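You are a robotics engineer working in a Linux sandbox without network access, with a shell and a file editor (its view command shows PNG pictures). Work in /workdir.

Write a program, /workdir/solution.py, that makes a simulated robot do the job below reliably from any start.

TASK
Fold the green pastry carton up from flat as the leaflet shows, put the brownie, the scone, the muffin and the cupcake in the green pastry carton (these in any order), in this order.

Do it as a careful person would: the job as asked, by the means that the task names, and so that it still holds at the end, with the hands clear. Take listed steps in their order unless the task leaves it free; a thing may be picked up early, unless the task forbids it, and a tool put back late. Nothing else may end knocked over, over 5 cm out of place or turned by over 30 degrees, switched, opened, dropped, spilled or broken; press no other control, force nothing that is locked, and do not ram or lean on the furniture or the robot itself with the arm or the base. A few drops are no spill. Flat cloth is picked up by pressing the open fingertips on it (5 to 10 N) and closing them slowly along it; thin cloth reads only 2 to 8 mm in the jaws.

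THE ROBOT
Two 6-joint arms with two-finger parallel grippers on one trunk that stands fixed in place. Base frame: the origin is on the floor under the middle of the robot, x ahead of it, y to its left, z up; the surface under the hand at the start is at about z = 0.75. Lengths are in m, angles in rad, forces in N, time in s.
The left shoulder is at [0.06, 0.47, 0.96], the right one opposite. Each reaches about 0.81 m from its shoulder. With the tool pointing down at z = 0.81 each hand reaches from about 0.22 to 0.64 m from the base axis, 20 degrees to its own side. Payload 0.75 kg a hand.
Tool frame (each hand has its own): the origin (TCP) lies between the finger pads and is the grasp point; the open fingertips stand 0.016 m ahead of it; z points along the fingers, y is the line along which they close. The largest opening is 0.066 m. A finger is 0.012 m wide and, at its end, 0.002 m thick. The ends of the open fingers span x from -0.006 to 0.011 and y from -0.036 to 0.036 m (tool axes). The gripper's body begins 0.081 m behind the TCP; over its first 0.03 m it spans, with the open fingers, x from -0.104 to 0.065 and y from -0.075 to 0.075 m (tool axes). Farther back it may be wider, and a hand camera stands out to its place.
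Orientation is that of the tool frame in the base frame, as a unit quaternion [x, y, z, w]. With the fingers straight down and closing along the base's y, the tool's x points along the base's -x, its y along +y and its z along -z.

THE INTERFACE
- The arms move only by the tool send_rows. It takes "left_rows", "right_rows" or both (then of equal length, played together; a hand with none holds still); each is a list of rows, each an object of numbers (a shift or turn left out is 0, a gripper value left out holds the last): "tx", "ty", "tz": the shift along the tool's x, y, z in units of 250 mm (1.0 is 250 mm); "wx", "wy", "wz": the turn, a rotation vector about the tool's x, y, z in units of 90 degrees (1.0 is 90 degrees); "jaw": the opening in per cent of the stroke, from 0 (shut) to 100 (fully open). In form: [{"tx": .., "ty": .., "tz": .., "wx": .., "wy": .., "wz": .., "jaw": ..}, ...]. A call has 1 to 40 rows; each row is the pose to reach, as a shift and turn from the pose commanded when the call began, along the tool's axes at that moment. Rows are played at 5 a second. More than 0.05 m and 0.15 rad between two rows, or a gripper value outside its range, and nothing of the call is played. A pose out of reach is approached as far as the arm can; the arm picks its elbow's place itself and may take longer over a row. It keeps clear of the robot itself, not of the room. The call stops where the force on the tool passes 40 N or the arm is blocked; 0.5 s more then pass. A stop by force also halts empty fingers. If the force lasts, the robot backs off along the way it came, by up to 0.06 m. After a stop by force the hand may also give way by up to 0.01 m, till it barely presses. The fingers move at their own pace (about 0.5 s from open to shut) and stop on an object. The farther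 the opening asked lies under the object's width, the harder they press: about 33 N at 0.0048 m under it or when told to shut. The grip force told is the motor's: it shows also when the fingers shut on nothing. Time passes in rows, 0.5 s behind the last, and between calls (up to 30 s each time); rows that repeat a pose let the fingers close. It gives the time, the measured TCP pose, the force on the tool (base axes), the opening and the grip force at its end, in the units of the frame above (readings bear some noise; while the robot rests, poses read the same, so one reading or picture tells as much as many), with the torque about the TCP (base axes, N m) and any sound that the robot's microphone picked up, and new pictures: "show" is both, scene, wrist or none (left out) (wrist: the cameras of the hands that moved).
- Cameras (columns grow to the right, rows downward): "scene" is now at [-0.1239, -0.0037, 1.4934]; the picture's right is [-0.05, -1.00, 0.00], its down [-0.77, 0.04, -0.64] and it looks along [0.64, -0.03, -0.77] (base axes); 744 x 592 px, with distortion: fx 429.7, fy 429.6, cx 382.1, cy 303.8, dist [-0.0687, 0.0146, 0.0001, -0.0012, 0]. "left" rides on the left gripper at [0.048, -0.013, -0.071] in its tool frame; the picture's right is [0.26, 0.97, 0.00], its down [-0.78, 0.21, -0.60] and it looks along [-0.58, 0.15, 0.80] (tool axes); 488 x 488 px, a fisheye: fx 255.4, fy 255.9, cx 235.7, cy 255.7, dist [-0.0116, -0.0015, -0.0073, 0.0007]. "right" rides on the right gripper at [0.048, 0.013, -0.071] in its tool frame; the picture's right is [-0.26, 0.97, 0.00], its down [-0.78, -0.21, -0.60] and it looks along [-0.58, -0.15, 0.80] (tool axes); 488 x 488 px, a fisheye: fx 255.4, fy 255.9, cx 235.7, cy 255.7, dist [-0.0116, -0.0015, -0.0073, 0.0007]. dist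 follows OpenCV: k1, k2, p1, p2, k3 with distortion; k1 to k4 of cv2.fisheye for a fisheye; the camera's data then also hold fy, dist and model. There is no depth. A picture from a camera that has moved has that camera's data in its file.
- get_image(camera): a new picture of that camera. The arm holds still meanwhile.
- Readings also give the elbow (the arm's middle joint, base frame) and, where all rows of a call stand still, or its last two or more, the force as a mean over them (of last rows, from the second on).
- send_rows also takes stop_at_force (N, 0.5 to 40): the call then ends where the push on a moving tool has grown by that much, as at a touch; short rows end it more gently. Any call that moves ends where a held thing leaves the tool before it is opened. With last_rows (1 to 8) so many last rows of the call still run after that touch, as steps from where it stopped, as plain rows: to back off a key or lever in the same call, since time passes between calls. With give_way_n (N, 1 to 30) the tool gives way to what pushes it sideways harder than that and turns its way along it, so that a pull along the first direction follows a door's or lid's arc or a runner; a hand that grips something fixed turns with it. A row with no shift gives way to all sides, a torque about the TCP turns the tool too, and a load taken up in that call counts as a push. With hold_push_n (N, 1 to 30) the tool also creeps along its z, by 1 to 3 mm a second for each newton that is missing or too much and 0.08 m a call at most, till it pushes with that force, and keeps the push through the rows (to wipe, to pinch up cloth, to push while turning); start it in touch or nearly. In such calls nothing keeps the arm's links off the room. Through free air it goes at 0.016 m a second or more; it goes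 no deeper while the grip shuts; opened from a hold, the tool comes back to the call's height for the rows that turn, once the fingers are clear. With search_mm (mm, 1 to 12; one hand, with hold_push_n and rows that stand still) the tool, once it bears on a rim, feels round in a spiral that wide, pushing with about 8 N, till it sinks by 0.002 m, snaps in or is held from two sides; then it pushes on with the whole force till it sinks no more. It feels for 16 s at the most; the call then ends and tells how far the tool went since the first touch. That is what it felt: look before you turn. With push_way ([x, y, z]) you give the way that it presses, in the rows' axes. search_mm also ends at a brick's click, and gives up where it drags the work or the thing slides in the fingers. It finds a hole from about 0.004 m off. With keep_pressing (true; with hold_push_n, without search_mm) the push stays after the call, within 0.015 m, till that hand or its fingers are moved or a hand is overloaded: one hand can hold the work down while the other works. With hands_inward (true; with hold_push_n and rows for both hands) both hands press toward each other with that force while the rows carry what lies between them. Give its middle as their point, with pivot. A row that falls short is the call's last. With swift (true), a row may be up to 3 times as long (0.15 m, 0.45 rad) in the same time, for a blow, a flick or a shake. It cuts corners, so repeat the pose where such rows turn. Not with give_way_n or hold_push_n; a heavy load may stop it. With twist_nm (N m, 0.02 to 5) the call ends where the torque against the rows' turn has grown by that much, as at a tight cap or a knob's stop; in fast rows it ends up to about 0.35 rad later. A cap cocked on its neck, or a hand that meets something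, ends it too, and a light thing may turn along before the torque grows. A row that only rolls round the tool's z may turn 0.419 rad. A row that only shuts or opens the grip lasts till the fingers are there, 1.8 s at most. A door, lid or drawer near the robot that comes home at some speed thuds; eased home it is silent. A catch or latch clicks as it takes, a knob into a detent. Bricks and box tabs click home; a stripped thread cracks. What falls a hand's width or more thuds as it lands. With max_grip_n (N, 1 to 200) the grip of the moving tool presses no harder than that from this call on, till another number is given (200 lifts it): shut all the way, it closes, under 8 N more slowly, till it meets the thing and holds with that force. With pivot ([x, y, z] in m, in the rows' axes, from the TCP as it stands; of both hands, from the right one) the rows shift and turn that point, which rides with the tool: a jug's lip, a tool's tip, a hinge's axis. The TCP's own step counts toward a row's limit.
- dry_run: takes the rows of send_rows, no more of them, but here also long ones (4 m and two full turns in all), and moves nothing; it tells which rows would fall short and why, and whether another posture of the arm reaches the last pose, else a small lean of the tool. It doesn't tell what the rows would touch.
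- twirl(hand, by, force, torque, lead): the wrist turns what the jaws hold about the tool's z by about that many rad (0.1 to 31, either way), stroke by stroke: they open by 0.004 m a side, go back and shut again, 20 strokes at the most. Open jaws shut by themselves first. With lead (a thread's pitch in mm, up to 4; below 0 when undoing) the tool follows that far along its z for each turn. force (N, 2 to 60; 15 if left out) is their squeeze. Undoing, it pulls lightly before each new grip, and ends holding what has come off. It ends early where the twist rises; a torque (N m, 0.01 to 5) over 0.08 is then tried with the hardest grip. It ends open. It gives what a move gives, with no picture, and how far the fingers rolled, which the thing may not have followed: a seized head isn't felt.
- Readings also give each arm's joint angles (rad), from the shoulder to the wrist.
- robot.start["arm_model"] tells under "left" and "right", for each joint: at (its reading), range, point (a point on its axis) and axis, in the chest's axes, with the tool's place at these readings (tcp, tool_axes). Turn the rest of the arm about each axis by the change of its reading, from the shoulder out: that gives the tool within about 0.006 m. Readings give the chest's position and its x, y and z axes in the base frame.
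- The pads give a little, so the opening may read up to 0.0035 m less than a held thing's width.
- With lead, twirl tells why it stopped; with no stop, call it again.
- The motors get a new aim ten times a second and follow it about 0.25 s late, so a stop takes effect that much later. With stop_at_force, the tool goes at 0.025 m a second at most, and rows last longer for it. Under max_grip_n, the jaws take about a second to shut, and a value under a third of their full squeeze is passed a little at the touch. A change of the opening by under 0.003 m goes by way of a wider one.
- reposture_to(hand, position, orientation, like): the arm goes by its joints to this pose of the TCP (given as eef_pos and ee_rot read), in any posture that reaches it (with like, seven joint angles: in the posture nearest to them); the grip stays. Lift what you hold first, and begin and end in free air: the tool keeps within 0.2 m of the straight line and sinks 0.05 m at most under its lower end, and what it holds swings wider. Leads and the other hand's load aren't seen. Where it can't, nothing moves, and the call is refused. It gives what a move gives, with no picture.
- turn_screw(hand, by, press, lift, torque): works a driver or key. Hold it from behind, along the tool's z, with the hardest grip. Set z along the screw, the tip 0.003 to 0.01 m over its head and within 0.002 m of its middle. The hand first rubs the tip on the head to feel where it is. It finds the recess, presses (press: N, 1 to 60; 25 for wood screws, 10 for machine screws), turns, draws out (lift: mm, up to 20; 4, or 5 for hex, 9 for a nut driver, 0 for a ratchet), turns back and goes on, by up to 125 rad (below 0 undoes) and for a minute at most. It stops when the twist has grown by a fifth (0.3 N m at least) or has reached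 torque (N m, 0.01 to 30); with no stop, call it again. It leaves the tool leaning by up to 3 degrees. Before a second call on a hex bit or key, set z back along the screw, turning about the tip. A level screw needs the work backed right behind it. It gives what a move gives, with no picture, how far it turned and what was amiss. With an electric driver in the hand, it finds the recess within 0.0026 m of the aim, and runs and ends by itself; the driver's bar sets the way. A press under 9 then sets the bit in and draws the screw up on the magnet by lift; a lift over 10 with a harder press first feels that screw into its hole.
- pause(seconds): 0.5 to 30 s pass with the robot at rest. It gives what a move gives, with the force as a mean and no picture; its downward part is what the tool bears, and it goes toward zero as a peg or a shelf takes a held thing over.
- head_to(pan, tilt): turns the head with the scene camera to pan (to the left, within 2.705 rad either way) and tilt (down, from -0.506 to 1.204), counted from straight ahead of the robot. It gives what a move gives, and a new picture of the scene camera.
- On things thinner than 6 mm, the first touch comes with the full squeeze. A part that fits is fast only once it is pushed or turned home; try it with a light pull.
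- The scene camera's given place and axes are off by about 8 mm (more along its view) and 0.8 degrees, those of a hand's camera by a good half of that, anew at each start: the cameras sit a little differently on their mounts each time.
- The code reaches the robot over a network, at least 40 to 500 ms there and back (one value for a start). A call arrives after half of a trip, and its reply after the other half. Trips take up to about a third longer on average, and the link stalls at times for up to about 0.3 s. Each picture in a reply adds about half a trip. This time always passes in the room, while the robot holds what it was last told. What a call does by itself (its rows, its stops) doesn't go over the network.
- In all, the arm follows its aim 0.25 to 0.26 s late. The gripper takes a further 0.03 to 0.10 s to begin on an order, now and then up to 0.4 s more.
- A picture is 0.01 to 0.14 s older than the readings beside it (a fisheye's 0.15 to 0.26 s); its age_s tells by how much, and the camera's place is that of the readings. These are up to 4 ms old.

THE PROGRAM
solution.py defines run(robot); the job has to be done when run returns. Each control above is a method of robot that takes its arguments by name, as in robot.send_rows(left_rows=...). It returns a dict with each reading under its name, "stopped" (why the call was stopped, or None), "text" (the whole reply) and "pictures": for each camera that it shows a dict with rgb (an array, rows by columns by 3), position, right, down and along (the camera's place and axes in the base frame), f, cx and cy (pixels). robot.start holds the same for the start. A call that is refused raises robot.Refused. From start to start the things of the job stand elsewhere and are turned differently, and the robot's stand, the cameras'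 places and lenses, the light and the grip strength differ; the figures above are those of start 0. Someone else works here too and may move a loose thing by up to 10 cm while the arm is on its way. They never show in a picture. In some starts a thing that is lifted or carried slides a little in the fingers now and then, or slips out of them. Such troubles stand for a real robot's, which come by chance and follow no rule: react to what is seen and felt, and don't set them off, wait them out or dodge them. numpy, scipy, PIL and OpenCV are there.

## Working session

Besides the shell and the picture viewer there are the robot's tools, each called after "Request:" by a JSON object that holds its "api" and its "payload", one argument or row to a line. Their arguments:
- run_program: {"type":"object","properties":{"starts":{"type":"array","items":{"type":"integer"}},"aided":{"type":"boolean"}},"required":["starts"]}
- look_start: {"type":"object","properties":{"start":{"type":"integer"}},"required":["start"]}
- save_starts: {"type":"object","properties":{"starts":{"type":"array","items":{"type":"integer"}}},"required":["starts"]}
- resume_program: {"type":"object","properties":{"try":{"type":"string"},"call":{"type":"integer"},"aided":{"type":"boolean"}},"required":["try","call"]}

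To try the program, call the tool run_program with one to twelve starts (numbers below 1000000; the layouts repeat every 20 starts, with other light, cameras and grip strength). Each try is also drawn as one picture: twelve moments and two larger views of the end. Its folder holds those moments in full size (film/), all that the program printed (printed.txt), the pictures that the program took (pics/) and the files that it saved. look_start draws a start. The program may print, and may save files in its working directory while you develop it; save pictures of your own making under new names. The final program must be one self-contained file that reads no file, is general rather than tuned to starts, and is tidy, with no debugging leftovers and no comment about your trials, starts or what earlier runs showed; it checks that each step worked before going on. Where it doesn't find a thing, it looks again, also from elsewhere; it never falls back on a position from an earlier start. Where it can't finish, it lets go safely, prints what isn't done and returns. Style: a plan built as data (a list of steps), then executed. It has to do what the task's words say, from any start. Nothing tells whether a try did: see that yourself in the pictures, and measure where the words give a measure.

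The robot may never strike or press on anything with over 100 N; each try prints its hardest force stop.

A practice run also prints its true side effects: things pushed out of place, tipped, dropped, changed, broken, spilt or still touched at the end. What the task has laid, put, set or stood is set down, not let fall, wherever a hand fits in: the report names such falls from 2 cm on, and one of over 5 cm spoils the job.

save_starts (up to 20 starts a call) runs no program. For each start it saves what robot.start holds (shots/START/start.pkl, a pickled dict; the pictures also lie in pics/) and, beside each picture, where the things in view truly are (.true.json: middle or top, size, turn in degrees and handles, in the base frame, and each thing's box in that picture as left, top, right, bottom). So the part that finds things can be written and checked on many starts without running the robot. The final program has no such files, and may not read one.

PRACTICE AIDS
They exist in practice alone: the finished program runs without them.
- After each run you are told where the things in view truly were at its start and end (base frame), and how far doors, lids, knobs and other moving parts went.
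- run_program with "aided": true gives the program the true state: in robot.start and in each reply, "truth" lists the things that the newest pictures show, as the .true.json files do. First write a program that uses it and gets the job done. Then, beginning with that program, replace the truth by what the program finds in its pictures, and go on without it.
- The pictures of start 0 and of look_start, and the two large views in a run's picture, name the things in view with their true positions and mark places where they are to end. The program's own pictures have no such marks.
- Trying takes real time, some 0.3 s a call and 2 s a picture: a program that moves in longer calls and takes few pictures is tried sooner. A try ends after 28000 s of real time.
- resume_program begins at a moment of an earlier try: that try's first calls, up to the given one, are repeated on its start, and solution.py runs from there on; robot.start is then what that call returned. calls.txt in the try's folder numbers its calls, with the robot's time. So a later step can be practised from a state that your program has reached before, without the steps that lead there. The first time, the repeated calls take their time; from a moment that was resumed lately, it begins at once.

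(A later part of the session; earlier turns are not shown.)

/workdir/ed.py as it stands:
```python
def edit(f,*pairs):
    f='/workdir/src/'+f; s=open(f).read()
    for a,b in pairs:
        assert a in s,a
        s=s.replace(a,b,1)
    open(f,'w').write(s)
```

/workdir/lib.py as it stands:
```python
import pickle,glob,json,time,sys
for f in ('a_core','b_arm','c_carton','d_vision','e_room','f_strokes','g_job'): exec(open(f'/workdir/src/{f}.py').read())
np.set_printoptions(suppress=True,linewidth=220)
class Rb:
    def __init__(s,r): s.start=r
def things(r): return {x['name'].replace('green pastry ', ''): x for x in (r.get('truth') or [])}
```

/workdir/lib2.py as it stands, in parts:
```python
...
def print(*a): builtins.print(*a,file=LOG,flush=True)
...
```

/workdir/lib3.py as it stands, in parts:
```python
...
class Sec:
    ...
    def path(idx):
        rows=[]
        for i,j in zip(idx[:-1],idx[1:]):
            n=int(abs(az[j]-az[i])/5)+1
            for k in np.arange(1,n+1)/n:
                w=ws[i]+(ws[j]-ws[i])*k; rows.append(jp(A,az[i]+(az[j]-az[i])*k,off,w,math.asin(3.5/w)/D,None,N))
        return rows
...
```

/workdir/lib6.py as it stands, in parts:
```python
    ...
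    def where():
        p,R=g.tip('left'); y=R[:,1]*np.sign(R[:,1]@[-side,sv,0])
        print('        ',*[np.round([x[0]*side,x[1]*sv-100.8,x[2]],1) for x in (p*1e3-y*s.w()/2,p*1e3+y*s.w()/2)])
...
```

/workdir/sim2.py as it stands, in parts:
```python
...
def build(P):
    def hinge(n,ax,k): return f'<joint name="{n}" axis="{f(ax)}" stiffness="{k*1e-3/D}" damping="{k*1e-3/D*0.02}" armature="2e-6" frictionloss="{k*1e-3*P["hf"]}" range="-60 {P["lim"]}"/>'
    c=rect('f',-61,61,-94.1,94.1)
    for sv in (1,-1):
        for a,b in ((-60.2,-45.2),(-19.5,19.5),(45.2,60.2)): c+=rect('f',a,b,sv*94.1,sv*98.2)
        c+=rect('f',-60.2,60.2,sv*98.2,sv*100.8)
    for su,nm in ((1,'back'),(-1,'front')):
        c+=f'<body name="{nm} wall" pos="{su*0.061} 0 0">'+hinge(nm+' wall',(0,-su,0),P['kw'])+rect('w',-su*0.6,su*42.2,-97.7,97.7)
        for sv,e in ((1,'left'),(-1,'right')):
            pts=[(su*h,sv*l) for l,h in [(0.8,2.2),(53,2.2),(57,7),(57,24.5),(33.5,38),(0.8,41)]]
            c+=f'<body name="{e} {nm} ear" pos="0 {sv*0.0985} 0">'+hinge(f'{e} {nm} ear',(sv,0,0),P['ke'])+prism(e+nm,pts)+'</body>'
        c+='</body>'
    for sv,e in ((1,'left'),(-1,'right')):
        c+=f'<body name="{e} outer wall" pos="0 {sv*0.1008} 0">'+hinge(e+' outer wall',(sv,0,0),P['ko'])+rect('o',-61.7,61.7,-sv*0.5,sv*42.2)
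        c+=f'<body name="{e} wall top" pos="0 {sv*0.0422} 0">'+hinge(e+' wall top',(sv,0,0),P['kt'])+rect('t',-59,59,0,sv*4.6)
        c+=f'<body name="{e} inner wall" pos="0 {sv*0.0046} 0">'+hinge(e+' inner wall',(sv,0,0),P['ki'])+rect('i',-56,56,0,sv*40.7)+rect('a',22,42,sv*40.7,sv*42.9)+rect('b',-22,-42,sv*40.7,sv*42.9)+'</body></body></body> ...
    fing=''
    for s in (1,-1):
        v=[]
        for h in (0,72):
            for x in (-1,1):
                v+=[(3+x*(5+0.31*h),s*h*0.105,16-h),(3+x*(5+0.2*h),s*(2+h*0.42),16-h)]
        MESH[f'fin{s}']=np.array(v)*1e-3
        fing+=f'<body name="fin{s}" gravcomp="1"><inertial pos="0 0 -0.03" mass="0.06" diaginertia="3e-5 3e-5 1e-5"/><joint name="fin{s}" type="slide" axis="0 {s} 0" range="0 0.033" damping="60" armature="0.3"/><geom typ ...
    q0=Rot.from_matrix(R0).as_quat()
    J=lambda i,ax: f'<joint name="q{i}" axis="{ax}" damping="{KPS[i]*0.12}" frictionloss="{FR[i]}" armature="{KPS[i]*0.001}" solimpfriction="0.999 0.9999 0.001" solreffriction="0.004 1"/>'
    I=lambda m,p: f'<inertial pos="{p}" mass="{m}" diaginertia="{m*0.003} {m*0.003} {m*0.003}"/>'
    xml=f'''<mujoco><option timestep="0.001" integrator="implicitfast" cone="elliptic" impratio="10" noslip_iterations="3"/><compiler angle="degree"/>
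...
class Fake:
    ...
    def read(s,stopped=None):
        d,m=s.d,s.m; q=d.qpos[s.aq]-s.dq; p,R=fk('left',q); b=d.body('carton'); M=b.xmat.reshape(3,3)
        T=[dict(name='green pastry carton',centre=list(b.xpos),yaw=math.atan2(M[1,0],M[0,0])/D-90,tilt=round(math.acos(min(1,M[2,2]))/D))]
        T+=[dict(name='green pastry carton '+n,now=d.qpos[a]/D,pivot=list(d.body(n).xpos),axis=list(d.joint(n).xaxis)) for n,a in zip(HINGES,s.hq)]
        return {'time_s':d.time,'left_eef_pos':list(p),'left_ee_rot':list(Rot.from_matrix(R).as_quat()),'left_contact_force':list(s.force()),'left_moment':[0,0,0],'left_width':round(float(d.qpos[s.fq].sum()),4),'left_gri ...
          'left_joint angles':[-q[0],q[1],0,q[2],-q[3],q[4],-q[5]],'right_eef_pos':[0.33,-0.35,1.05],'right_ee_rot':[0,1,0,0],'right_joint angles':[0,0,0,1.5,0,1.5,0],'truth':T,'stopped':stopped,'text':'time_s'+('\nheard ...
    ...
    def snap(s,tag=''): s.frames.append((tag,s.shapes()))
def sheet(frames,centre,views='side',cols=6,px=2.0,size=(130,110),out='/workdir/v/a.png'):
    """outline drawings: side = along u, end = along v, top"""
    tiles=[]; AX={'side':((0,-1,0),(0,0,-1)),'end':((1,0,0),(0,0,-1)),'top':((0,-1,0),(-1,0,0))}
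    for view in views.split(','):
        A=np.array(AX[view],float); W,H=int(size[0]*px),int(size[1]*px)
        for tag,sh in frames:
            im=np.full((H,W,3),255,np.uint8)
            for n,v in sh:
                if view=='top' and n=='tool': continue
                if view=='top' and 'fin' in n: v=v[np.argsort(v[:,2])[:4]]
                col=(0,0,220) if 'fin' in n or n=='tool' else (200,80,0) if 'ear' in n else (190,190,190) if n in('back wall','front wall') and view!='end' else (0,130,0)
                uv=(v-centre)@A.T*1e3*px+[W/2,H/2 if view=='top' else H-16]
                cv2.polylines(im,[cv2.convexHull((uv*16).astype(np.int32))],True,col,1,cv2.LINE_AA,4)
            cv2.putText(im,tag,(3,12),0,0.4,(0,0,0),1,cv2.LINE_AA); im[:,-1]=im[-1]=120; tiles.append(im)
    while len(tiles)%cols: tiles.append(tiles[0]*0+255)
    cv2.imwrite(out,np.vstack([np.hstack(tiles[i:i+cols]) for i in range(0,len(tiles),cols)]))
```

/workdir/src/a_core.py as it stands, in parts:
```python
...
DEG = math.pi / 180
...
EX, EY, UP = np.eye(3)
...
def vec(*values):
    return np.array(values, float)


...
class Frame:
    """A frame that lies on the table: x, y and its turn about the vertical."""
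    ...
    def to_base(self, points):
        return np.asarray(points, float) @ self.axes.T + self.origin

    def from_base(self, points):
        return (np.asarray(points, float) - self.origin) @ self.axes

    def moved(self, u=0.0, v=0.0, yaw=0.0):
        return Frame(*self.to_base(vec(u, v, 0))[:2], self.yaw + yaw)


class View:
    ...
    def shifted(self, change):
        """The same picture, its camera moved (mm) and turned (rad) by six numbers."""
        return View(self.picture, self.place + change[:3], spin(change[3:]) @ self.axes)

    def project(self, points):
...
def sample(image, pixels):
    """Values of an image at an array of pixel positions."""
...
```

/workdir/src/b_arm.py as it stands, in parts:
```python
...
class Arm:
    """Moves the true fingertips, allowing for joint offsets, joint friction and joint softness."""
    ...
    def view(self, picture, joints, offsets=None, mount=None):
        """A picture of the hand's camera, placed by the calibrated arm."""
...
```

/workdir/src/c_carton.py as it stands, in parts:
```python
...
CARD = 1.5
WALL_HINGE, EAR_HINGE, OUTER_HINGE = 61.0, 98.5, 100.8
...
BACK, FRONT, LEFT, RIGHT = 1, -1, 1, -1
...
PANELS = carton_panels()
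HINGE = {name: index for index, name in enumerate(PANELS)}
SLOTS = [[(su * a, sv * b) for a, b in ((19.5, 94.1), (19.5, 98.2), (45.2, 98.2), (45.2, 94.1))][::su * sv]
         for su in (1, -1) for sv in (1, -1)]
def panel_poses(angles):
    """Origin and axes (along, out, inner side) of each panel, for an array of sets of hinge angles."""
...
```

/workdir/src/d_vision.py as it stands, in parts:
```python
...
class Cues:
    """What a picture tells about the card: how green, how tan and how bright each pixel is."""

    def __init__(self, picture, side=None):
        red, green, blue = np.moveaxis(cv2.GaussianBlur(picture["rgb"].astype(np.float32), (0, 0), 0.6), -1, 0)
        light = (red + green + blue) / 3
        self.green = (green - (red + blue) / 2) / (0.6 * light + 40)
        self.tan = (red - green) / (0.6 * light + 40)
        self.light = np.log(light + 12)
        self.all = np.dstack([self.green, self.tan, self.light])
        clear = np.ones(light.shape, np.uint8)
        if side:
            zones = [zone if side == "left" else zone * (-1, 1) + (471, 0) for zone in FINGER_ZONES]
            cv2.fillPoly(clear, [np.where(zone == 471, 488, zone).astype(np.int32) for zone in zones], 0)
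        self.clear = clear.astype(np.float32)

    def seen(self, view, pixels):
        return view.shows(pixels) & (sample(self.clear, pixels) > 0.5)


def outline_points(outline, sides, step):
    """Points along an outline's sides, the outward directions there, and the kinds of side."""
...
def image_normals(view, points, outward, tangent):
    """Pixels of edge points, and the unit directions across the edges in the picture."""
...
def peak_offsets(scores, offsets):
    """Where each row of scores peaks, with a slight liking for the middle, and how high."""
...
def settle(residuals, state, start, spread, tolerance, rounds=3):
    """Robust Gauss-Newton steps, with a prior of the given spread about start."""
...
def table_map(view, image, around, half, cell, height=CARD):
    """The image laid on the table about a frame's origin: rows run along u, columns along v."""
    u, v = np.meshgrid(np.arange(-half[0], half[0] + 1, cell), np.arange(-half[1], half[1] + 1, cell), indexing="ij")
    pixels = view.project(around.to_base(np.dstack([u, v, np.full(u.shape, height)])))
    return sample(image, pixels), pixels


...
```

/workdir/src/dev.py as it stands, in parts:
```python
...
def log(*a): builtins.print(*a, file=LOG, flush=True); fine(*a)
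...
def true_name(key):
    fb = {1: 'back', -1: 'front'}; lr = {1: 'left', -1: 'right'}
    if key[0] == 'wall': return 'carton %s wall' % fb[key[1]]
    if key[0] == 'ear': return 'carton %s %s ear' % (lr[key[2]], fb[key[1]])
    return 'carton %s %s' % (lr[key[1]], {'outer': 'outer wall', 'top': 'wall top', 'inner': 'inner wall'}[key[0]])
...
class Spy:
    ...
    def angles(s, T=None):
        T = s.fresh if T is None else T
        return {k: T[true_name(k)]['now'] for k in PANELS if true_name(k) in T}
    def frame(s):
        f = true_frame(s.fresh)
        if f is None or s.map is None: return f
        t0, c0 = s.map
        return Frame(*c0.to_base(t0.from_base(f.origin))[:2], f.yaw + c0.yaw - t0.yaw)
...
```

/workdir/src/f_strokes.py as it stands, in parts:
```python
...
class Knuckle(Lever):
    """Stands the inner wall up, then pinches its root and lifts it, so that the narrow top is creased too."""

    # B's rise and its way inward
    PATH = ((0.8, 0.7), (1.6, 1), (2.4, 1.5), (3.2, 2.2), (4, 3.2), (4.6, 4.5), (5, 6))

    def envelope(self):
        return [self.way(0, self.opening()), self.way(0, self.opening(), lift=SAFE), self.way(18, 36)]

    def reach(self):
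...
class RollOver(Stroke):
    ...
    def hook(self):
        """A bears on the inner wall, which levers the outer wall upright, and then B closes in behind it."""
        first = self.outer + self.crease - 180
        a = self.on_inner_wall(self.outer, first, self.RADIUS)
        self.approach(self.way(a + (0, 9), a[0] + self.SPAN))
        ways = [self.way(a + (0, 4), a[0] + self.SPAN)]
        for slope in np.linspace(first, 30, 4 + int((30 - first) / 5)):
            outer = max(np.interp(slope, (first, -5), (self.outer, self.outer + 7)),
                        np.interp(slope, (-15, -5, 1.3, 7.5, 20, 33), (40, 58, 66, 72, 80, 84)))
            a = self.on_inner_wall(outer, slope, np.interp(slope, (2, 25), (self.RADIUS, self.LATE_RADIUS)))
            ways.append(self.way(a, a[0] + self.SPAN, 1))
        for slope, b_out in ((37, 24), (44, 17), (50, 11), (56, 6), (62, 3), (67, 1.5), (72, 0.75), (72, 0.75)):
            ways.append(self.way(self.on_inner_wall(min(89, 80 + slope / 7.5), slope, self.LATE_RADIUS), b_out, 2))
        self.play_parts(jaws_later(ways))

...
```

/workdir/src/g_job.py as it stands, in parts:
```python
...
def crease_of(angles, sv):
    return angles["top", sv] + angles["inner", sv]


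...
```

```bash
cd /workdir; mkdir -p v; cat > trk_data.py <<'P'
exec(open('/workdir/lib.py').read())
def true_name(key):
    fb = {1: 'back', -1: 'front'}; lr = {1: 'left', -1: 'right'}
    if key[0] == 'wall': return 'carton %s wall' % fb[key[1]]
    if key[0] == 'ear': return 'carton %s %s ear' % (lr[key[2]], fb[key[1]])
    return 'carton %s %s' % (lr[key[1]], {'outer': 'outer wall', 'top': 'wall top', 'inner': 'inner wall'}[key[0]])
class Case: pass
def load(path):
    s=pickle.load(open(path,'rb')); c=Case(); c.name=path.split('/')[-2].replace('start','s')+':'+path[-8:-4].lstrip('0'); c.s=s
    arm=Arm.__new__(Arm); arm.side='left'
    for k,v in s['arms']['left'].items(): setattr(arm,k,v)
    c.arm=arm; c.view=arm.view(s['picture'],s['joints']); c.picture=s['picture']; c.side=s['side']; c.stroke=s['stroke']
    c.true=Frame(*s.get('true_carton',s['carton'])); c.angles=dict(s.get('true_angles',s['angles'])); c.sure={k:true_name(k) in s['truth'] for k in PANELS}
    c.before=Frame(*s['before']['carton']); c.before_angles=s['before']['angles']; c.has_frame='carton' in s['truth']
    return c
def cases(pattern='*'): return [load(p) for p in sorted(glob.glob('/workdir/runs/%s/look_*.pkl'%pattern))]
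def draw(c,frame,angles,img=None,col=(255,0,0),k=1):
    img=cv2.resize(c.view.rgb,None,fx=k,fy=k,interpolation=cv2.INTER_CUBIC) if img is None else img
    poses=panel_poses([angles[n] for n in PANELS])
    for n,p in PANELS.items():
        o=np.array(p.outline,float); pts=np.concatenate([a+(b-a)*np.linspace(0,1,6)[:,None] for a,b in zip(o,np.roll(o,-1,0))])
        px=(c.view.project(frame.to_base(poses[n][0]+pts@poses[n][1][0,:,:2].T))+0.5)*k-0.5
        cv2.polylines(img,[np.round(px*16).astype(np.int32)],True,col,1,cv2.LINE_AA,4)
    return img
def montage(imgs,cols,path='/workdir/v/a.png'):
    imgs=imgs+[imgs[0]*0]*(-len(imgs)%cols)
    cv2.imwrite(path,np.vstack([np.hstack(imgs[i:i+cols]) for i in range(0,len(imgs),cols)])[...,::-1])
def label(img,t): img=img.copy(); cv2.putText(img,t,(4,14),0,0.45,(255,255,0),1,cv2.LINE_AA); return img
P
python3 - <<'P'
exec(open('/workdir/trk_data.py').read())
L=['047_start0/look_0028','047_start8/look_0103','047_start8/look_0137','047_start0/look_0213','047_start8/look_0236','059_start0/look_0381','059_start0/look_0406','059_start0/look_0438','059_start0/look_0444']
cs=[load('/workdir/runs/%s.pkl'%l) for l in L]
montage([label(c.view.rgb,c.name) for c in cs],3)
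montage([label(draw(c,c.true,c.angles),c.name) for c in cs],3,'/workdir/v/b.png')
P
```

```text
(no output)
```

View /workdir/v/a.png

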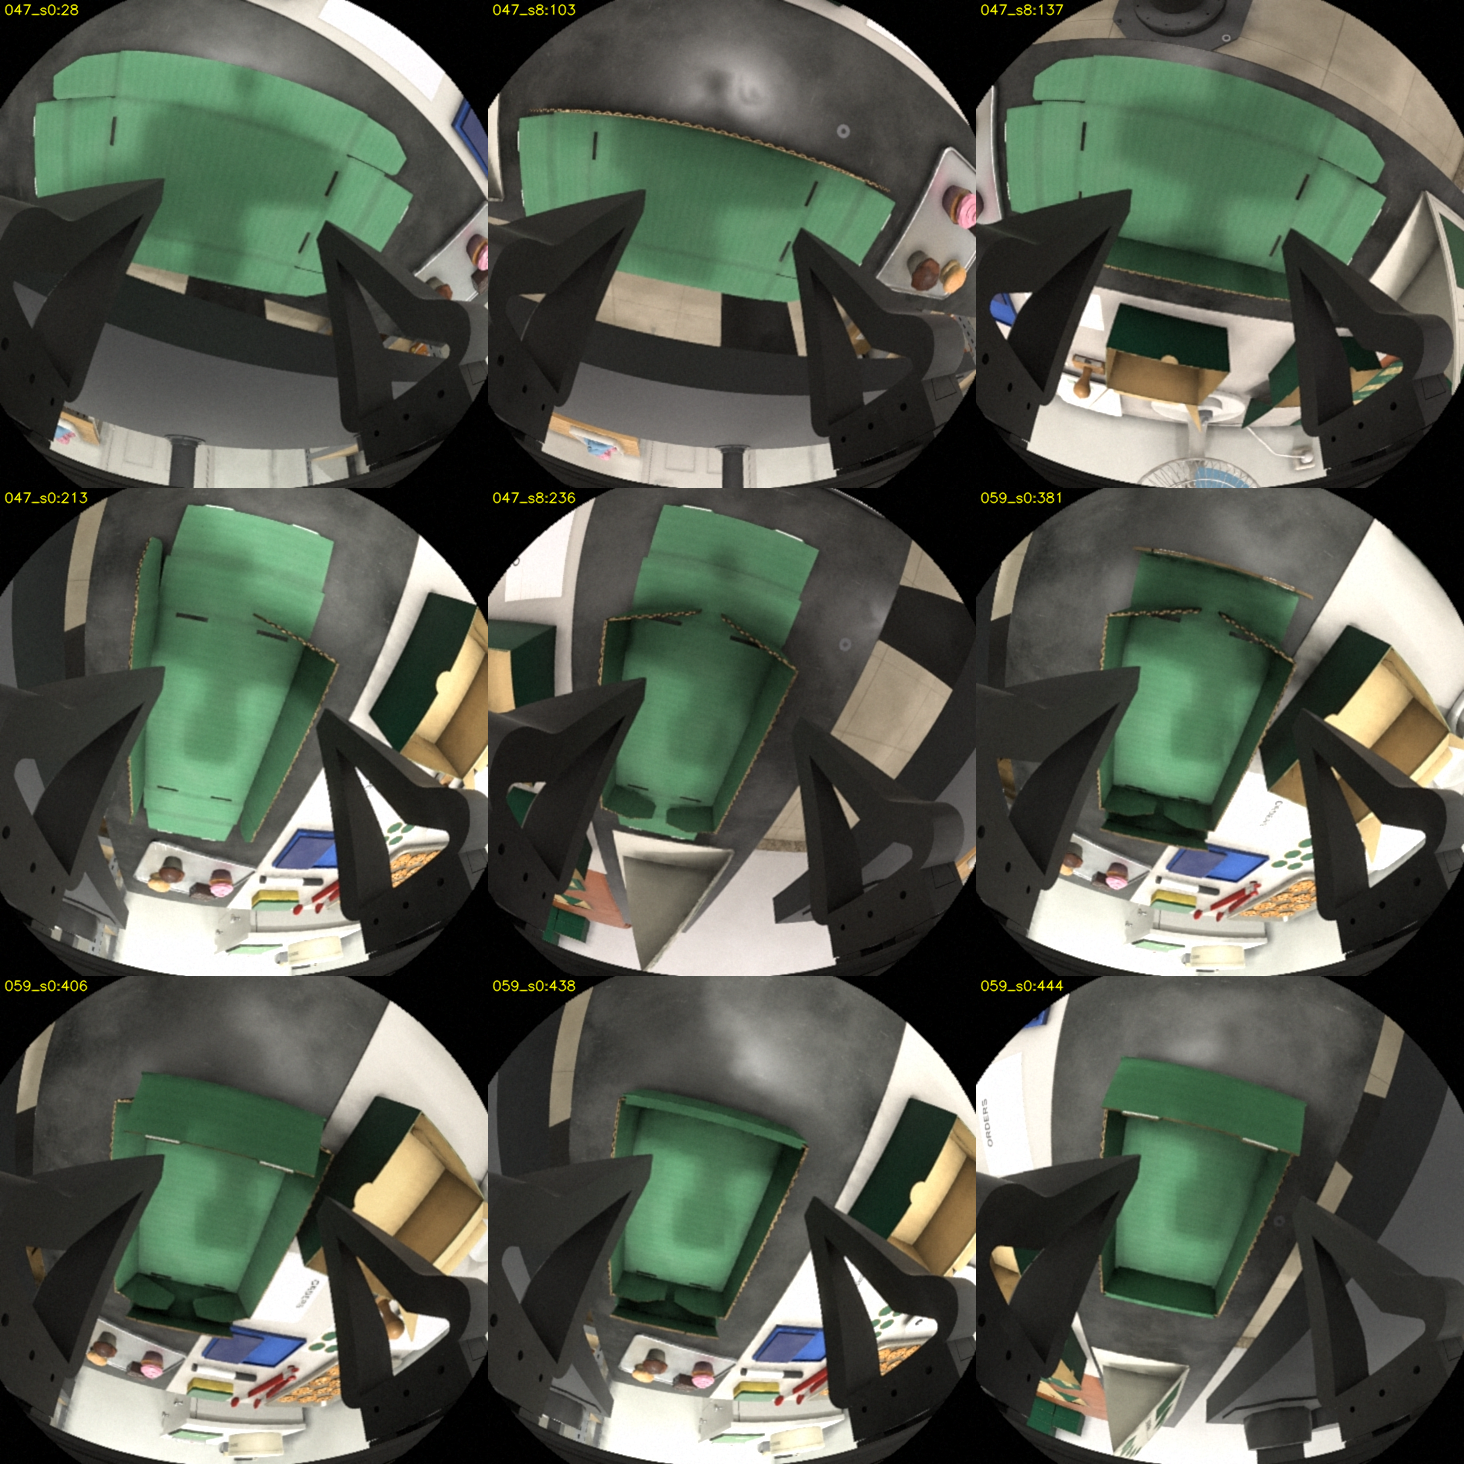

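View /workdir/v/b.png

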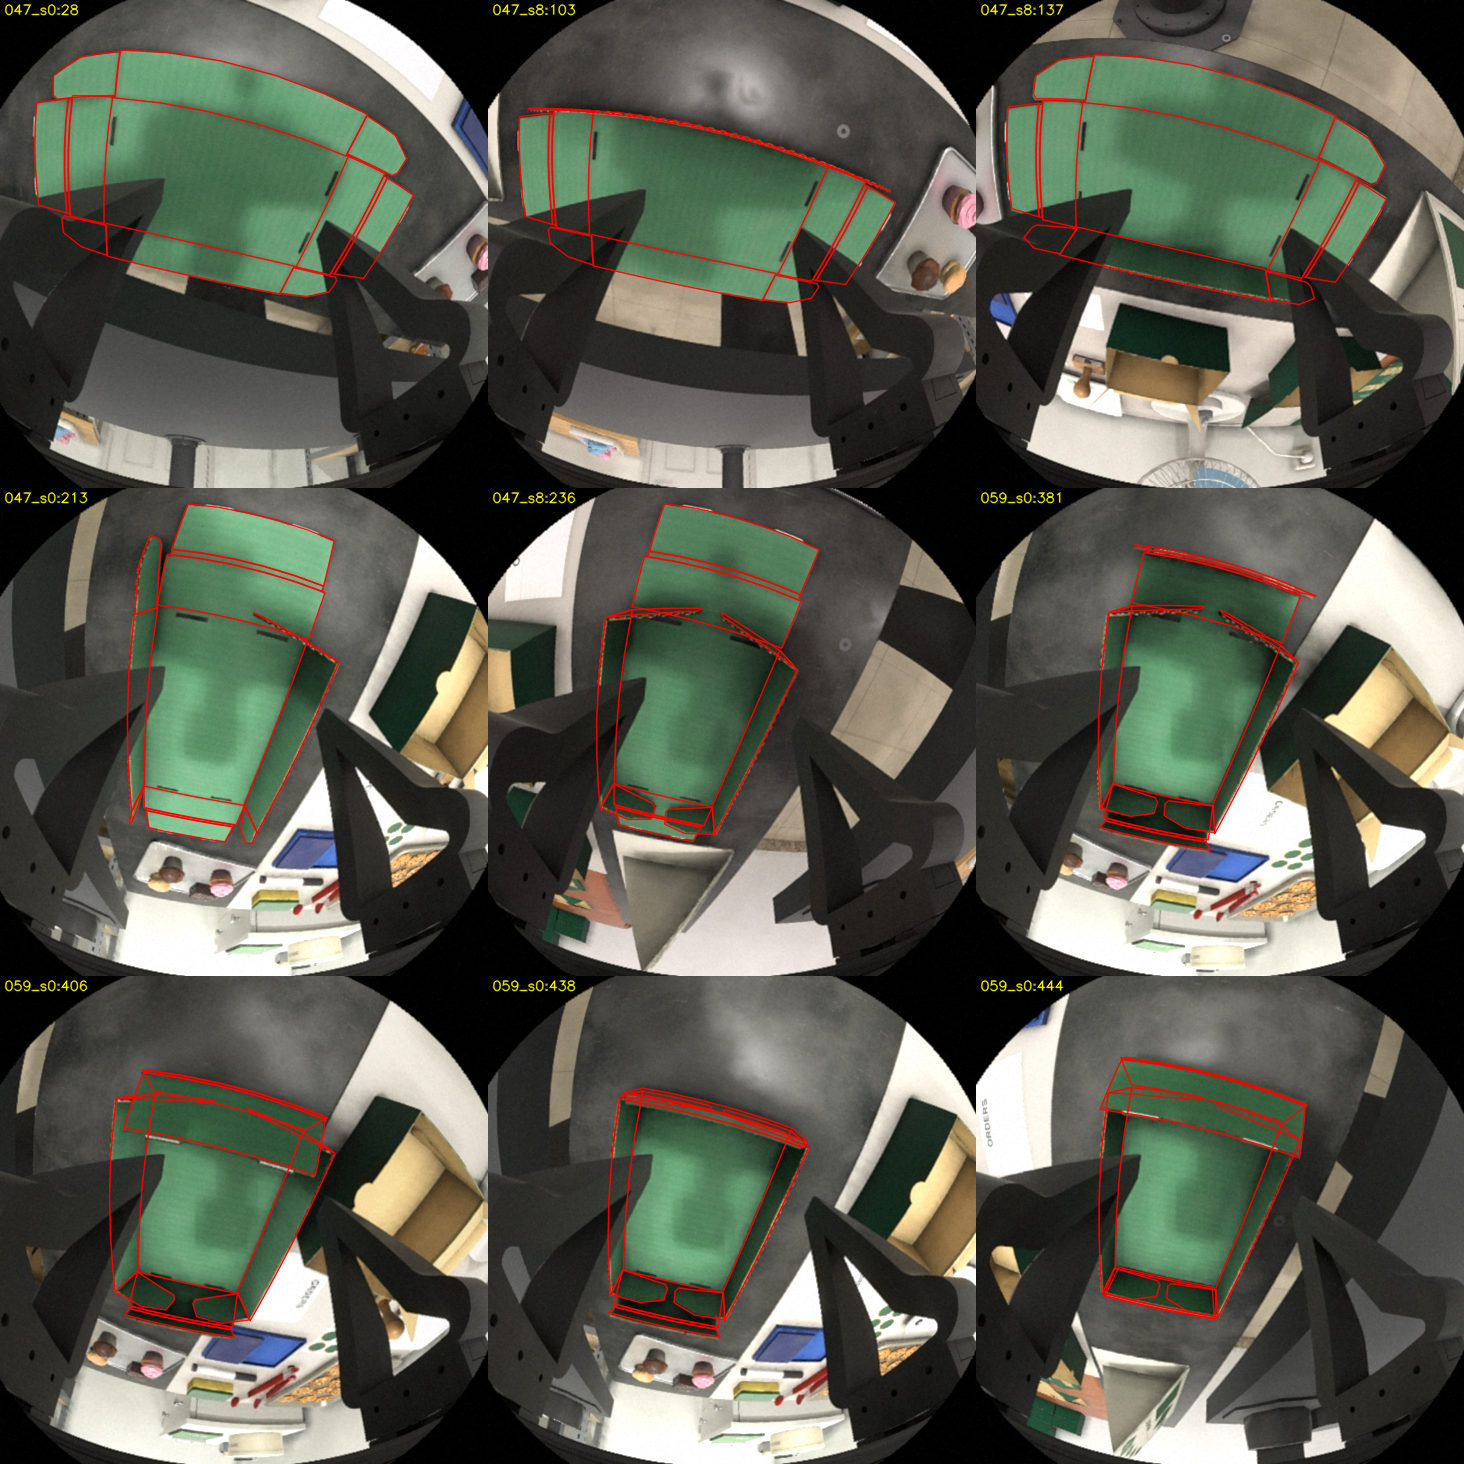

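```bash
cd /workdir; python3 - <<'P'
exec(open('/workdir/trk_data.py').read())
L=['047_start8/look_0103','047_start8/look_0236','059_start0/look_0381','059_start0/look_0444']
rows=[]
for l in L:
    c=load('/workdir/runs/%s.pkl'%l); cues=Cues(c.picture,'left')
    rgb,px=table_map(c.view,c.view.rgb,c.true,(135,215),1.25,0)
    r,g,b=np.moveaxis(cv2.GaussianBlur(c.view.rgb.astype(np.float32),(0,0),0.8),-1,0); li=(r+g+b)/3
    warm=(r-0.5*g-0.5*b)/(0.6*li+40)+0.5*np.log(r+20)
    ridge=cv2.morphologyEx(warm,cv2.MORPH_TOPHAT,cv2.getStructuringElement(cv2.MORPH_ELLIPSE,(7,7)))
    m=lambda x,lo,hi: np.repeat(np.clip((sample(x,px)-lo)/(hi-lo)*255,0,255).astype(np.uint8)[...,None],3,2)
    lm=sample(cues.light,px); gx,gy=np.gradient(lm); e=np.hypot(gx,gy)
    rows+=[rgb,m(cues.green,0,0.5),m(ridge,0,0.4),np.repeat(np.clip(e/0.1*255,0,255).astype(np.uint8)[...,None],3,2)]
montage(rows,4)
P
```

```text
(no output)
```

View /workdir/v/a.png

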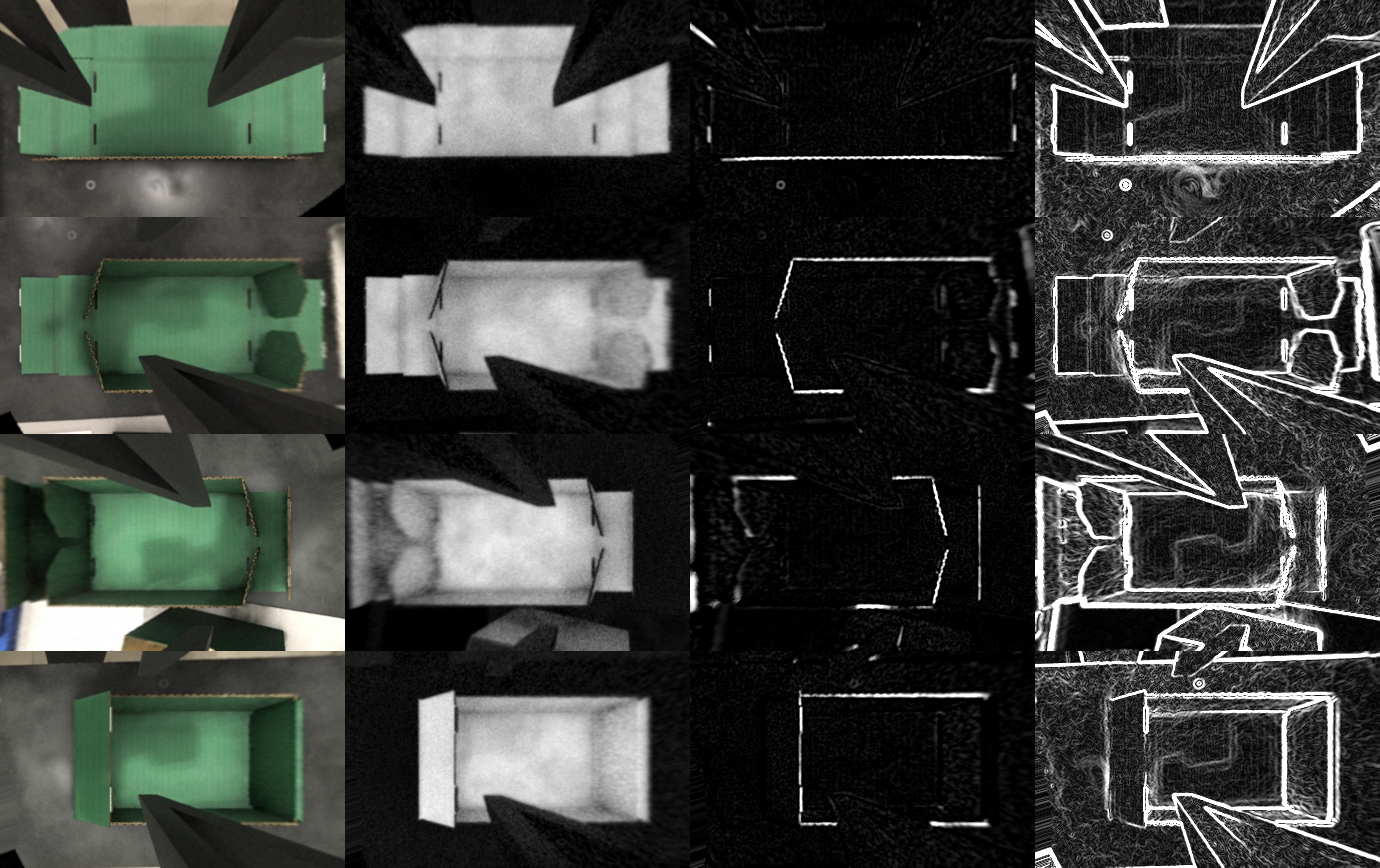

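```bash
cd /workdir; python3 - <<'P'
from ed import edit
edit('d_vision.py',
('''    """What a picture tells about the card: how green, how tan and how bright each pixel is."""
''','''    """What a picture tells about the card: how green each pixel is, how like a thin tan line, and how bright."""
'''),
("""        self.tan = (red - green) / (0.6 * light + 40)
""","""        warmth = cv2.GaussianBlur((red - (green + blue) / 2) / (0.6 * light + 40) + 0.5 * np.log(red + 20), (0, 0), 0.55)
        self.tan = cv2.morphologyEx(warmth, cv2.MORPH_TOPHAT, cv2.getStructuringElement(cv2.MORPH_ELLIPSE, (7, 7)))
"""))
P
cat > src/d_wtrack.py <<'P'

# ------------------------------------------------- following the carton's shape

FLOOR = np.array([(su * WALL_HINGE, sv * OUTER_HINGE, CARD) for su, sv in ((1, 1), (-1, 1), (-1, -1), (1, -1))])
HOLES = np.array([[(*corner, CARD) for corner in slot] for slot in SLOTS])
RIMS = {name: outline_points(panel.outline, panel.sides, 4) for name, panel in PANELS.items()}
LEVEL_SHADE, CUT_SHADE = 70, 255


class Sketch:
    """A picture laid on the table about a frame. Drawings of the carton in that frame are scored against it."""

    def __init__(self, view, cues, frame, cell=1.25, half=(140, 220)):
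        self.cell, self.half, self.camera = cell, vec(*half), frame.from_base(view.place)
        values, pixels = table_map(view, cues.all, frame, half, cell, 0)
        seen = cv2.erode(cues.seen(view, pixels).astype(np.float32), np.ones((3, 3)))
        self.green = np.clip(values[..., 0] / 0.1 - 1.8, -1, 1) * seen
        self.tan = (np.clip(cv2.dilate(values[..., 1], np.ones((2, 2))) / 0.25, 0, 1) - 0.4) * seen
        slope = cv2.magnitude(*np.gradient(np.ascontiguousarray(values[..., 2])))
        self.step = (np.clip(slope / 0.09, 0, 1) - 0.4) * seen

    def place(self, points):
        """Column and row of points."""
        rise = self.camera[2] / np.maximum(self.camera[2] - points[..., 2:], 20)
        return ((self.camera[:2] + (points[..., :2] - self.camera[:2]) * rise + self.half) / self.cell)[..., ::-1]

    def faces(self, points, directions):
        """The cosine between directions and the way from points to the camera."""
        sight = self.camera - points
        return (sight * directions).sum(-1) / np.linalg.norm(sight, axis=-1)

    @staticmethod
    def shade(origin, axes):
        high = (origin + 20 * axes[..., 1])[..., 2] > 30
        return (LEVEL_SHADE + 110 * (1 - np.abs(axes[..., 2, 2])) + 50 * high).astype(int)

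    def drawings(self, angles, size=None):
        """For each set of hinge angles: each panel in the shade of its slope, with the cut edges that show."""
        def fixed(points):
            return np.round(self.place(points) * 16).astype(np.int32)

        poses, parts = panel_poses(angles), {}
        for name, panel in PANELS.items():
            origin, axes = poses[name]
            corners = origin[:, None] + np.array(panel.outline) @ axes[..., :2].transpose(0, 2, 1)
            outward = np.cross(np.roll(corners, -1, 1) - corners, axes[:, None, :, 2])
            cuts = (self.faces(corners, outward) > 0.45 * np.linalg.norm(outward, axis=-1)) & (np.array(list(panel.sides)) == "c")
            parts[name] = fixed(corners), self.shade(origin, axes).tolist(), cuts, self.faces(origin, axes[..., 2]) > 0
        ground = np.zeros(self.green.shape, np.uint8)
        cv2.fillConvexPoly(ground, fixed(FLOOR), LEVEL_SHADE, shift=4)
        cv2.fillPoly(ground, list(fixed(HOLES + np.sign(np.mean(HOLES, 1, keepdims=True) - HOLES) * 0.5)), 0, shift=4)
        for k in range(len(poses[None][0])):
            def depth(name):
                kind = name[0]
                if kind in ("wall", "outer"):
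                    return (kind == "wall") if parts[name][3][k] else 3 + 3 * (kind == "outer")
                return {"ear": 2, "top": 5, "inner": 7 if kind == "inner" and parts["outer", name[1]][3][k] else 4}[kind]

            drawing = ground.copy()
            for name in sorted(PANELS, key=depth):
                corners, shade, cuts, _ = parts[name]
                cv2.fillConvexPoly(drawing, corners[k], shade[k], shift=4)
                for side in np.flatnonzero(cuts[k]):
                    cv2.polylines(drawing, [corners[k, [side, (side + 1) % len(cuts[k])]]], False, CUT_SHADE, shift=4)
            yield drawing

    def score(self, drawing):
        def total(image, mask):
            return cv2.mean(image, mask)[0] * cv2.countNonZero(mask)

        cuts = cv2.compare(drawing, CUT_SHADE, cv2.CMP_EQ)
        steps = cv2.compare(cv2.morphologyEx(drawing, cv2.MORPH_GRADIENT, np.ones((2, 2), np.uint8)), 40, cv2.CMP_GT)
        return total(self.green, drawing) + 5 * total(self.tan, cuts) + 1.5 * total(self.step, steps)


def locate(view, cues, frame, shapes, reach, turns):
    """The frame near a given one in which the carton, in any of some shapes, best covers what is green."""
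    cell, half = 2.5, vec(160, 240)
    likely = np.mean([drawing > 0 for drawing in Sketch(view, cues, frame, cell, half).drawings(shapes)], 0)
    near = cv2.dilate((likely > 0).astype(np.uint8), np.ones((11, 11), np.uint8))
    template = ((2 * likely - 1) ** 3 * near).astype(np.float32)
    best = (-np.inf, frame)
    for yaw in turns:
        around = frame.moved(yaw=yaw)
        fit = cv2.matchTemplate(Sketch(view, cues, around, cell, half + reach).green, template, cv2.TM_CCORR)
        _, score, _, (column, row) = cv2.minMaxLoc(fit)
        best = max(best, (score, around.moved(row * cell - reach, column * cell - reach)), key=lambda pair: pair[0])
    return best[1]


def variants(angles, changes):
    """Sets of hinge angles with every combination of the values that changes gives for some hinges."""
    grid = np.meshgrid(*changes.values(), indexing="ij")
    sets = np.tile(angles, (grid[0].size, 1))
    for name, values in zip(changes, grid):
        if name[0] == "crease":
            share = np.interp(values.ravel(), (50, 75), (0, 0.52))
            sets[:, HINGE["top", name[1]]], sets[:, HINGE["inner", name[1]]] = values.ravel() * [share, 1 - share]
        else:
            sets[:, HINGE[name]] = values.ravel()
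    return sets


def search_hinges(sketch, angles, known, searches):
    """Tries the hinges of each search through their values, with a slight liking for the known angles."""
    for changes in searches:
        sets = np.concatenate([[angles], variants(angles, changes)])
        scores = np.array([sketch.score(drawing) for drawing in sketch.drawings(sets)])
        angles = sets[np.argmax(scores - 1.5 * np.abs(sets - known).sum(1))]
    return angles


def rim_points(angles):
    """Points along the rims of all panels and slots, with the outward direction and the card's normal at each."""
    poses, parts = panel_poses(angles), []
    for name, (points, outward, _) in RIMS.items():
        origin, axes = poses[name][0][0], poses[name][1][0]
        parts.append((origin + points @ axes.T, outward @ axes.T, axes[:, 2] + 0 * points))
    for slot in SLOTS:
        points, outward, _ = outline_points(slot, "pppp", 3)
        parts.append((points + UP * CARD, outward, UP + 0 * points))
    return [np.concatenate(column) for column in zip(*parts)]


def fit_edges(view, cues, frame, angles, reaches):
    """Frame and hinge angles that put the carton's edges on those of the picture, and the share that then fit."""
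    def unpack(x):
        return view.shifted(vec(0, 0, *x[3:6], 0)), frame.moved(*x[:3]), x[6:]

    state = start = np.concatenate([np.zeros(6), angles])
    spread = vec(20, 20, 8, 0.8, 0.2 * DEG, 0.2 * DEG, *[5] * len(angles))
    fitted = 0.0
    for reach in reaches:
        camera, carton, hinges = unpack(state)
        points, outward, normal = rim_points(hinges)
        sketch, poses = Sketch(camera, cues, carton), panel_poses(hinges)
        drawing = next(sketch.drawings(hinges))
        own, cut = np.full(len(points), LEVEL_SHADE), np.zeros(len(points), bool)
        on_panels = sum(len(kinds) for _, _, kinds in RIMS.values())
        own[:on_panels] = np.concatenate([sketch.shade(*poses[name]).repeat(len(RIMS[name][2])) for name in PANELS])
        cut[:on_panels] = np.concatenate([kinds == "c" for _, _, kinds in RIMS.values()])
        spot = sketch.place(points)
        away = sketch.place(points + outward) - spot
        along = sketch.place(points + np.cross(normal, outward)) - spot
        along /= np.linalg.norm(along, axis=1, keepdims=True) + 1e-9
        away -= along * (away * along).sum(1, keepdims=True)
        away /= np.linalg.norm(away, axis=1, keepdims=True) + 1e-9
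        inside, before, on, after, outside = (
            drawing[tuple(np.clip(np.round(spot + away * k)[:, ::-1], 0, vec(*drawing.shape) - 1).astype(int).T)].astype(int)
            for k in (-2.2, -0.7, 0, 0.7, np.where(np.arange(len(spot)) < on_panels, 2.2, 1.4)[:, None]))
        cut &= (np.max([before, on, after], 0) == CUT_SHADE) & (sketch.faces(points, outward) > 0.45)
        plain = (inside == own) & (np.max([before, on, after, outside], 0) < CUT_SHADE)
        rim, fold = plain & (outside == 0), plain & (outside > 0) & (np.abs(outside - own) > 40)
        face = np.sign(((sketch.place(points + normal) - spot) * away).sum(1)) * rim * CARD / 2
        face[on_panels:] = 0

        def pixels_at(x):
            camera, carton, hinges = unpack(x)
            points, _, normal = rim_points(hinges)
            return camera.project(carton.to_base(points + normal * face[:, None]))

        across = image_normals(camera, carton.to_base(points), outward @ carton.axes.T,
                               np.cross(normal, outward) @ carton.axes.T)[1]
        pixels, offsets = pixels_at(state), np.arange(-reach - 1, reach + 1.1, 0.5)
        green, tan, light = np.moveaxis(sample(cues.all, pixels[:, None] + across[:, None] * offsets[:, None]), -1, 0)
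        strength = np.select([cut[:, None], rim[:, None]], [tan[:, 2:-2] / 0.1, (green[:, :-4] - green[:, 4:]) / 0.08],
                             np.abs(light[:, :-4] - light[:, 4:]) / 0.12)
        found, peak = peak_offsets(strength, offsets[2:-2])
        edges = pixels + across * found[:, None]
        seen = (cut | rim | fold) & cues.seen(camera, edges) & cues.seen(camera, pixels)
        good = seen & (peak > 1)
        if good.sum() < 40:
            return frame, angles, 0.0
        trust = np.where(fold, 0.4, 1)[good]
        state, error, _ = settle(lambda x: ((pixels_at(x) - edges) * across).sum(1)[good] * trust,
                                 state, start, spread, max(0.45, reach / 5))
        fitted = (np.abs(error[~fold[good]]) < 1.2).sum() / max((seen & ~fold).sum(), 100)
    return (*unpack(state)[1:], fitted)


def follow_carton(view, cues, frame, known, side, reach=50, turn_by=15):
    """The carton's frame and hinge angles after a stroke at one side of it, and how well they fit."""
    su, sv = side
    folded = min(known[HINGE["wall", wall]] for wall in (BACK, FRONT)) > 55
    searches, loose = [], np.full(len(known), 4.0)
    for wall in (BACK, FRONT):
        if wall == su or folded:
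            searches.append({("wall", wall): np.arange(50 * folded * (wall != su), 104, 2.5)})
            loose[HINGE["wall", wall]] = 12 if folded else 40
    if sv:
        searches.append({("outer", sv): np.arange(0, 93, 5), ("crease", sv): np.arange(0, 186, 7.5)})
        searches += [{("outer", sv): np.arange(0, 93, 2)}, {("crease", sv): np.arange(0, 186, 3)}]
        loose[[HINGE["outer", sv], HINGE["inner", sv]]] = 30
    for name in PANELS:
        if name[0] == "ear" and (name[1] == su or name[2] == sv):
            searches.append({name: np.arange(-45, 135 if sv else 45, 3)})
            loose[HINGE[name]] = 40 if sv and known[HINGE[name]] < 50 else 10
    shapes = known + loose * np.random.default_rng(0).uniform(-0.25, 1, (24, len(known)))
    frame = locate(view, cues, frame, shapes, reach, range(-turn_by, turn_by + 1, 3))
    frame = locate(view, cues, frame, shapes, 15, np.arange(-3, 3.1, 1.5))
    angles = search_hinges(Sketch(view, cues, frame), known, known, searches)
    frame = locate(view, cues, frame, [angles], 10, np.arange(-2, 2.1, 1))
    frame, angles, _ = fit_edges(view, cues, frame, angles, (8, 5, 3))
    angles = search_hinges(Sketch(view, cues, frame), angles, known, searches)
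    return fit_edges(view, cues, frame, angles, (4, 3, 2))
P
sed -i "s/'d_vision',/'d_vision','d_wtrack',/" lib.py
cat > trk_test.py <<'P'
import sys
exec(open('/workdir/trk_data.py').read())
from multiprocessing import Pool
cv2.setNumThreads(1)
def one(path):
    c=load(path); t=time.time(); cues=Cues(c.picture,'left')
    known=np.array([c.before_angles[k] for k in PANELS])
    f,a,fit=follow_carton(c.view,cues,c.before,known,c.side)
    return path,(f.x,f.y,f.yaw),a,fit,time.time()-t
if __name__=='__main__':
    paths=sorted(p for pat in sys.argv[1].split(',') for p in glob.glob('/workdir/runs/%s/look_*.pkl'%pat))[::int(sys.argv[2]) if len(sys.argv)>2 else 1]
    with Pool(2) as p: R=p.map(one,paths,1)
    pickle.dump(R,open('/tmp/trk.pkl','wb'))
    exec(open('/workdir/trk_rep.py').read())
P
cat > trk_rep.py <<'P'
R=pickle.load(open('/tmp/trk.pkl','rb')); E={}; bad=[]
for path,f,a,fit,t in R:
    c=load(path); f=Frame(*f); a=dict(zip(PANELS,a)); su,sv=c.side; e={}
    if c.has_frame:
        d=c.true.from_base(f.origin); e.update(u=d[0],v=d[1],yaw=f.yaw-c.true.yaw)
    T=c.angles; msg=[]
    for k in PANELS:
        if not c.sure[k]: continue
        if k[0]=='wall' and (k[1]==su or sv): e['wall%+d%s'%(k[1],'' if su else 'e')]=a[k]-T[k]
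        if k[0]=='ear' and (k[1]==su or k[2]==sv): e['ear%+d%+d%s'%(k[1],k[2],'' if su else 'e')]=a[k]-T[k]
        if k[0]=='outer' and k[1]==sv: e['outer']=a[k]-T[k]
        if k[0]=='inner' and k[1]==sv and c.sure['top',sv]: e['crease']=crease_of(a,sv)-crease_of(T,sv)
    lim=lambda k: 1.3 if k=='yaw' else 2.5 if k in 'uv' else 7 if k[:3] in ('ear','cre') else 4
    big={k:round(v,1) for k,v in e.items() if abs(v)>lim(k)}
    if big or fit<0.6: bad.append(path); print(c.name,c.side,'fit %.2f'%fit,{k:float(v) for k,v in big.items()},(c.stroke or '')[:26])
    for k,v in e.items(): E.setdefault(re.sub(r'[+-]1','',k),[]).append(v)
print(len(R),'cases',len(bad),'flagged; time %.1f'%np.mean([r[4] for r in R]),'fit',np.percentile([r[3] for r in R],[0,5,50]).round(2))
print(' | '.join('%s %.1f~%.1f'%(k,np.median(v),1.48*np.median(np.abs(v-np.median(v)))) for k,v in E.items()))
pickle.dump(bad,open('/tmp/bad.pkl','wb'))
P
timeout 560 python3 trk_test.py '047*,05*' 2
```

```text
047_s0:43 (1, 0) fit 0.76 {'wall+1': 4.7} Lever(61,0 az0 gap22 a17 r
047_s0:55 (1, 0) fit 0.88 {'wall+1': 4.3} Drag(301,124,11 )
047_s0:73 (1, 0) fit 0.57 {} Lever(61,0 az0 gap25 a29 r
047_s0:193 (-1, 0) fit 0.59 {'ear-1-1': 10.2} Lever(-61,0 az180 gap44 a6
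047_s0:352 (0, -1) fit 0.71 {'ear+1-1e': 7.2} Lever(0,-101 az-90 gap19 a
047_s0:386 (0, -1) fit 0.69 {'v': -3.3} RollOver
047_s10:21 (1, 0) fit 0.78 {'wall+1': 14.1} Lever(77,-98 az-90 gap5 a0
047_s10:35 (1, 0) fit 0.77 {'wall+1': 10.2} Lever(61,-121 az0 gap21 a9
047_s10:48 (1, 0) fit 0.78 {'wall+1': 9.7} Lever(61,-121 az0 gap21 a8
047_s10:61 (1, 0) fit 0.77 {'wall+1': 9.9} Lever(61,-121 az0 gap21 a8
047_s10:73 (1, 0) fit 0.79 {'wall+1': 13.3} Lever(61,-121 az0 gap21 a8
047_s10:85 (1, 0) fit 0.78 {'wall+1': 9.9} Lever(61,-121 az0 gap21 a8
047_s10:97 (1, 0) fit 0.77 {'wall+1': 12.0} Lever(61,-121 az0 gap21 a7
047_s2:14 (1, 0) fit 0.85 {'wall+1': 7.2} 
047_s2:29 (1, 0) fit 0.82 {'wall+1': 12.3} Lever(77,-98 az-90 gap5 a9
047_s2:43 (1, 0) fit 0.87 {'wall+1': 4.7} Lever(61,-119 az0 gap21 a2
047_s2:61 (1, 0) fit 0.29 {'u': 13.8, 'wall+1': 26.9, 'ear+1+1': 7.4} Lever(61,0 az0 gap24 a26 r
047_s8:29 (1, 0) fit 0.81 {'wall+1': 9.7} Drag(411,193,6 )
047_s8:120 (-1, 0) fit 0.86 {'wall-1': -5.4} Lever(61,0 az0 gap45 a83 r
047_s8:132 (-1, 0) fit 0.76 {'wall-1': 15.6} Lever(-77,98 az90 gap5 a0 
047_s8:331 (0, -1) fit 0.64 {'v': -13.3, 'wall+1e': 4.5, 'ear+1-1e': 14.7, 'ear-1-1e': 8.1, 'outer': 21.8, 'crease': -23.0} Carry(409,196,0 -1)
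053_s0:325 (0, -1) fit 0.76 {'v': -2.9, 'ear+1-1e': 14.0, 'ear-1-1e': 10.4} Lever(0,-101 az-90 gap20 a
053_s0:337 (0, -1) fit 0.76 {'ear+1-1e': 7.1, 'ear-1-1e': 10.6} Carry(327,222,0 1)
054_s0:368 (0, -1) fit 0.77 {'crease': -8.8} RollOver
056_s0:39 (1, 0) fit 0.84 {'wall+1': 4.7} Lever(61,0 az0 gap21 a12 r
056_s0:82 (1, 0) fit 0.76 {'u': 6.9, 'wall+1': 9.6} Lever(61,0 az0 gap34 a48 r
059_s0:398 (0, 1) fit 0.51 {} Lever(0,101 az90 gap20 a24
059_s0:411 (0, 1) fit 0.34 {'v': 14.0, 'outer': 27.7, 'crease': -38.6} Carry(320,120,0 -1)
059_s0:438 (0, 1) fit 0.81 {'crease': -11.9} RollOver
91 cases 29 flagged; time 1.2 fit [0.29 0.6  0.76]
u -0.2~0.7 | v -0.4~1.1 | yaw 0.1~0.1 | wall 2.0~2.9 | ear 0.6~1.1 | walle 0.3~0.4 | eare 0.3~0.7 | outer 1.1~2.4 | crease -1.5~2.3
```

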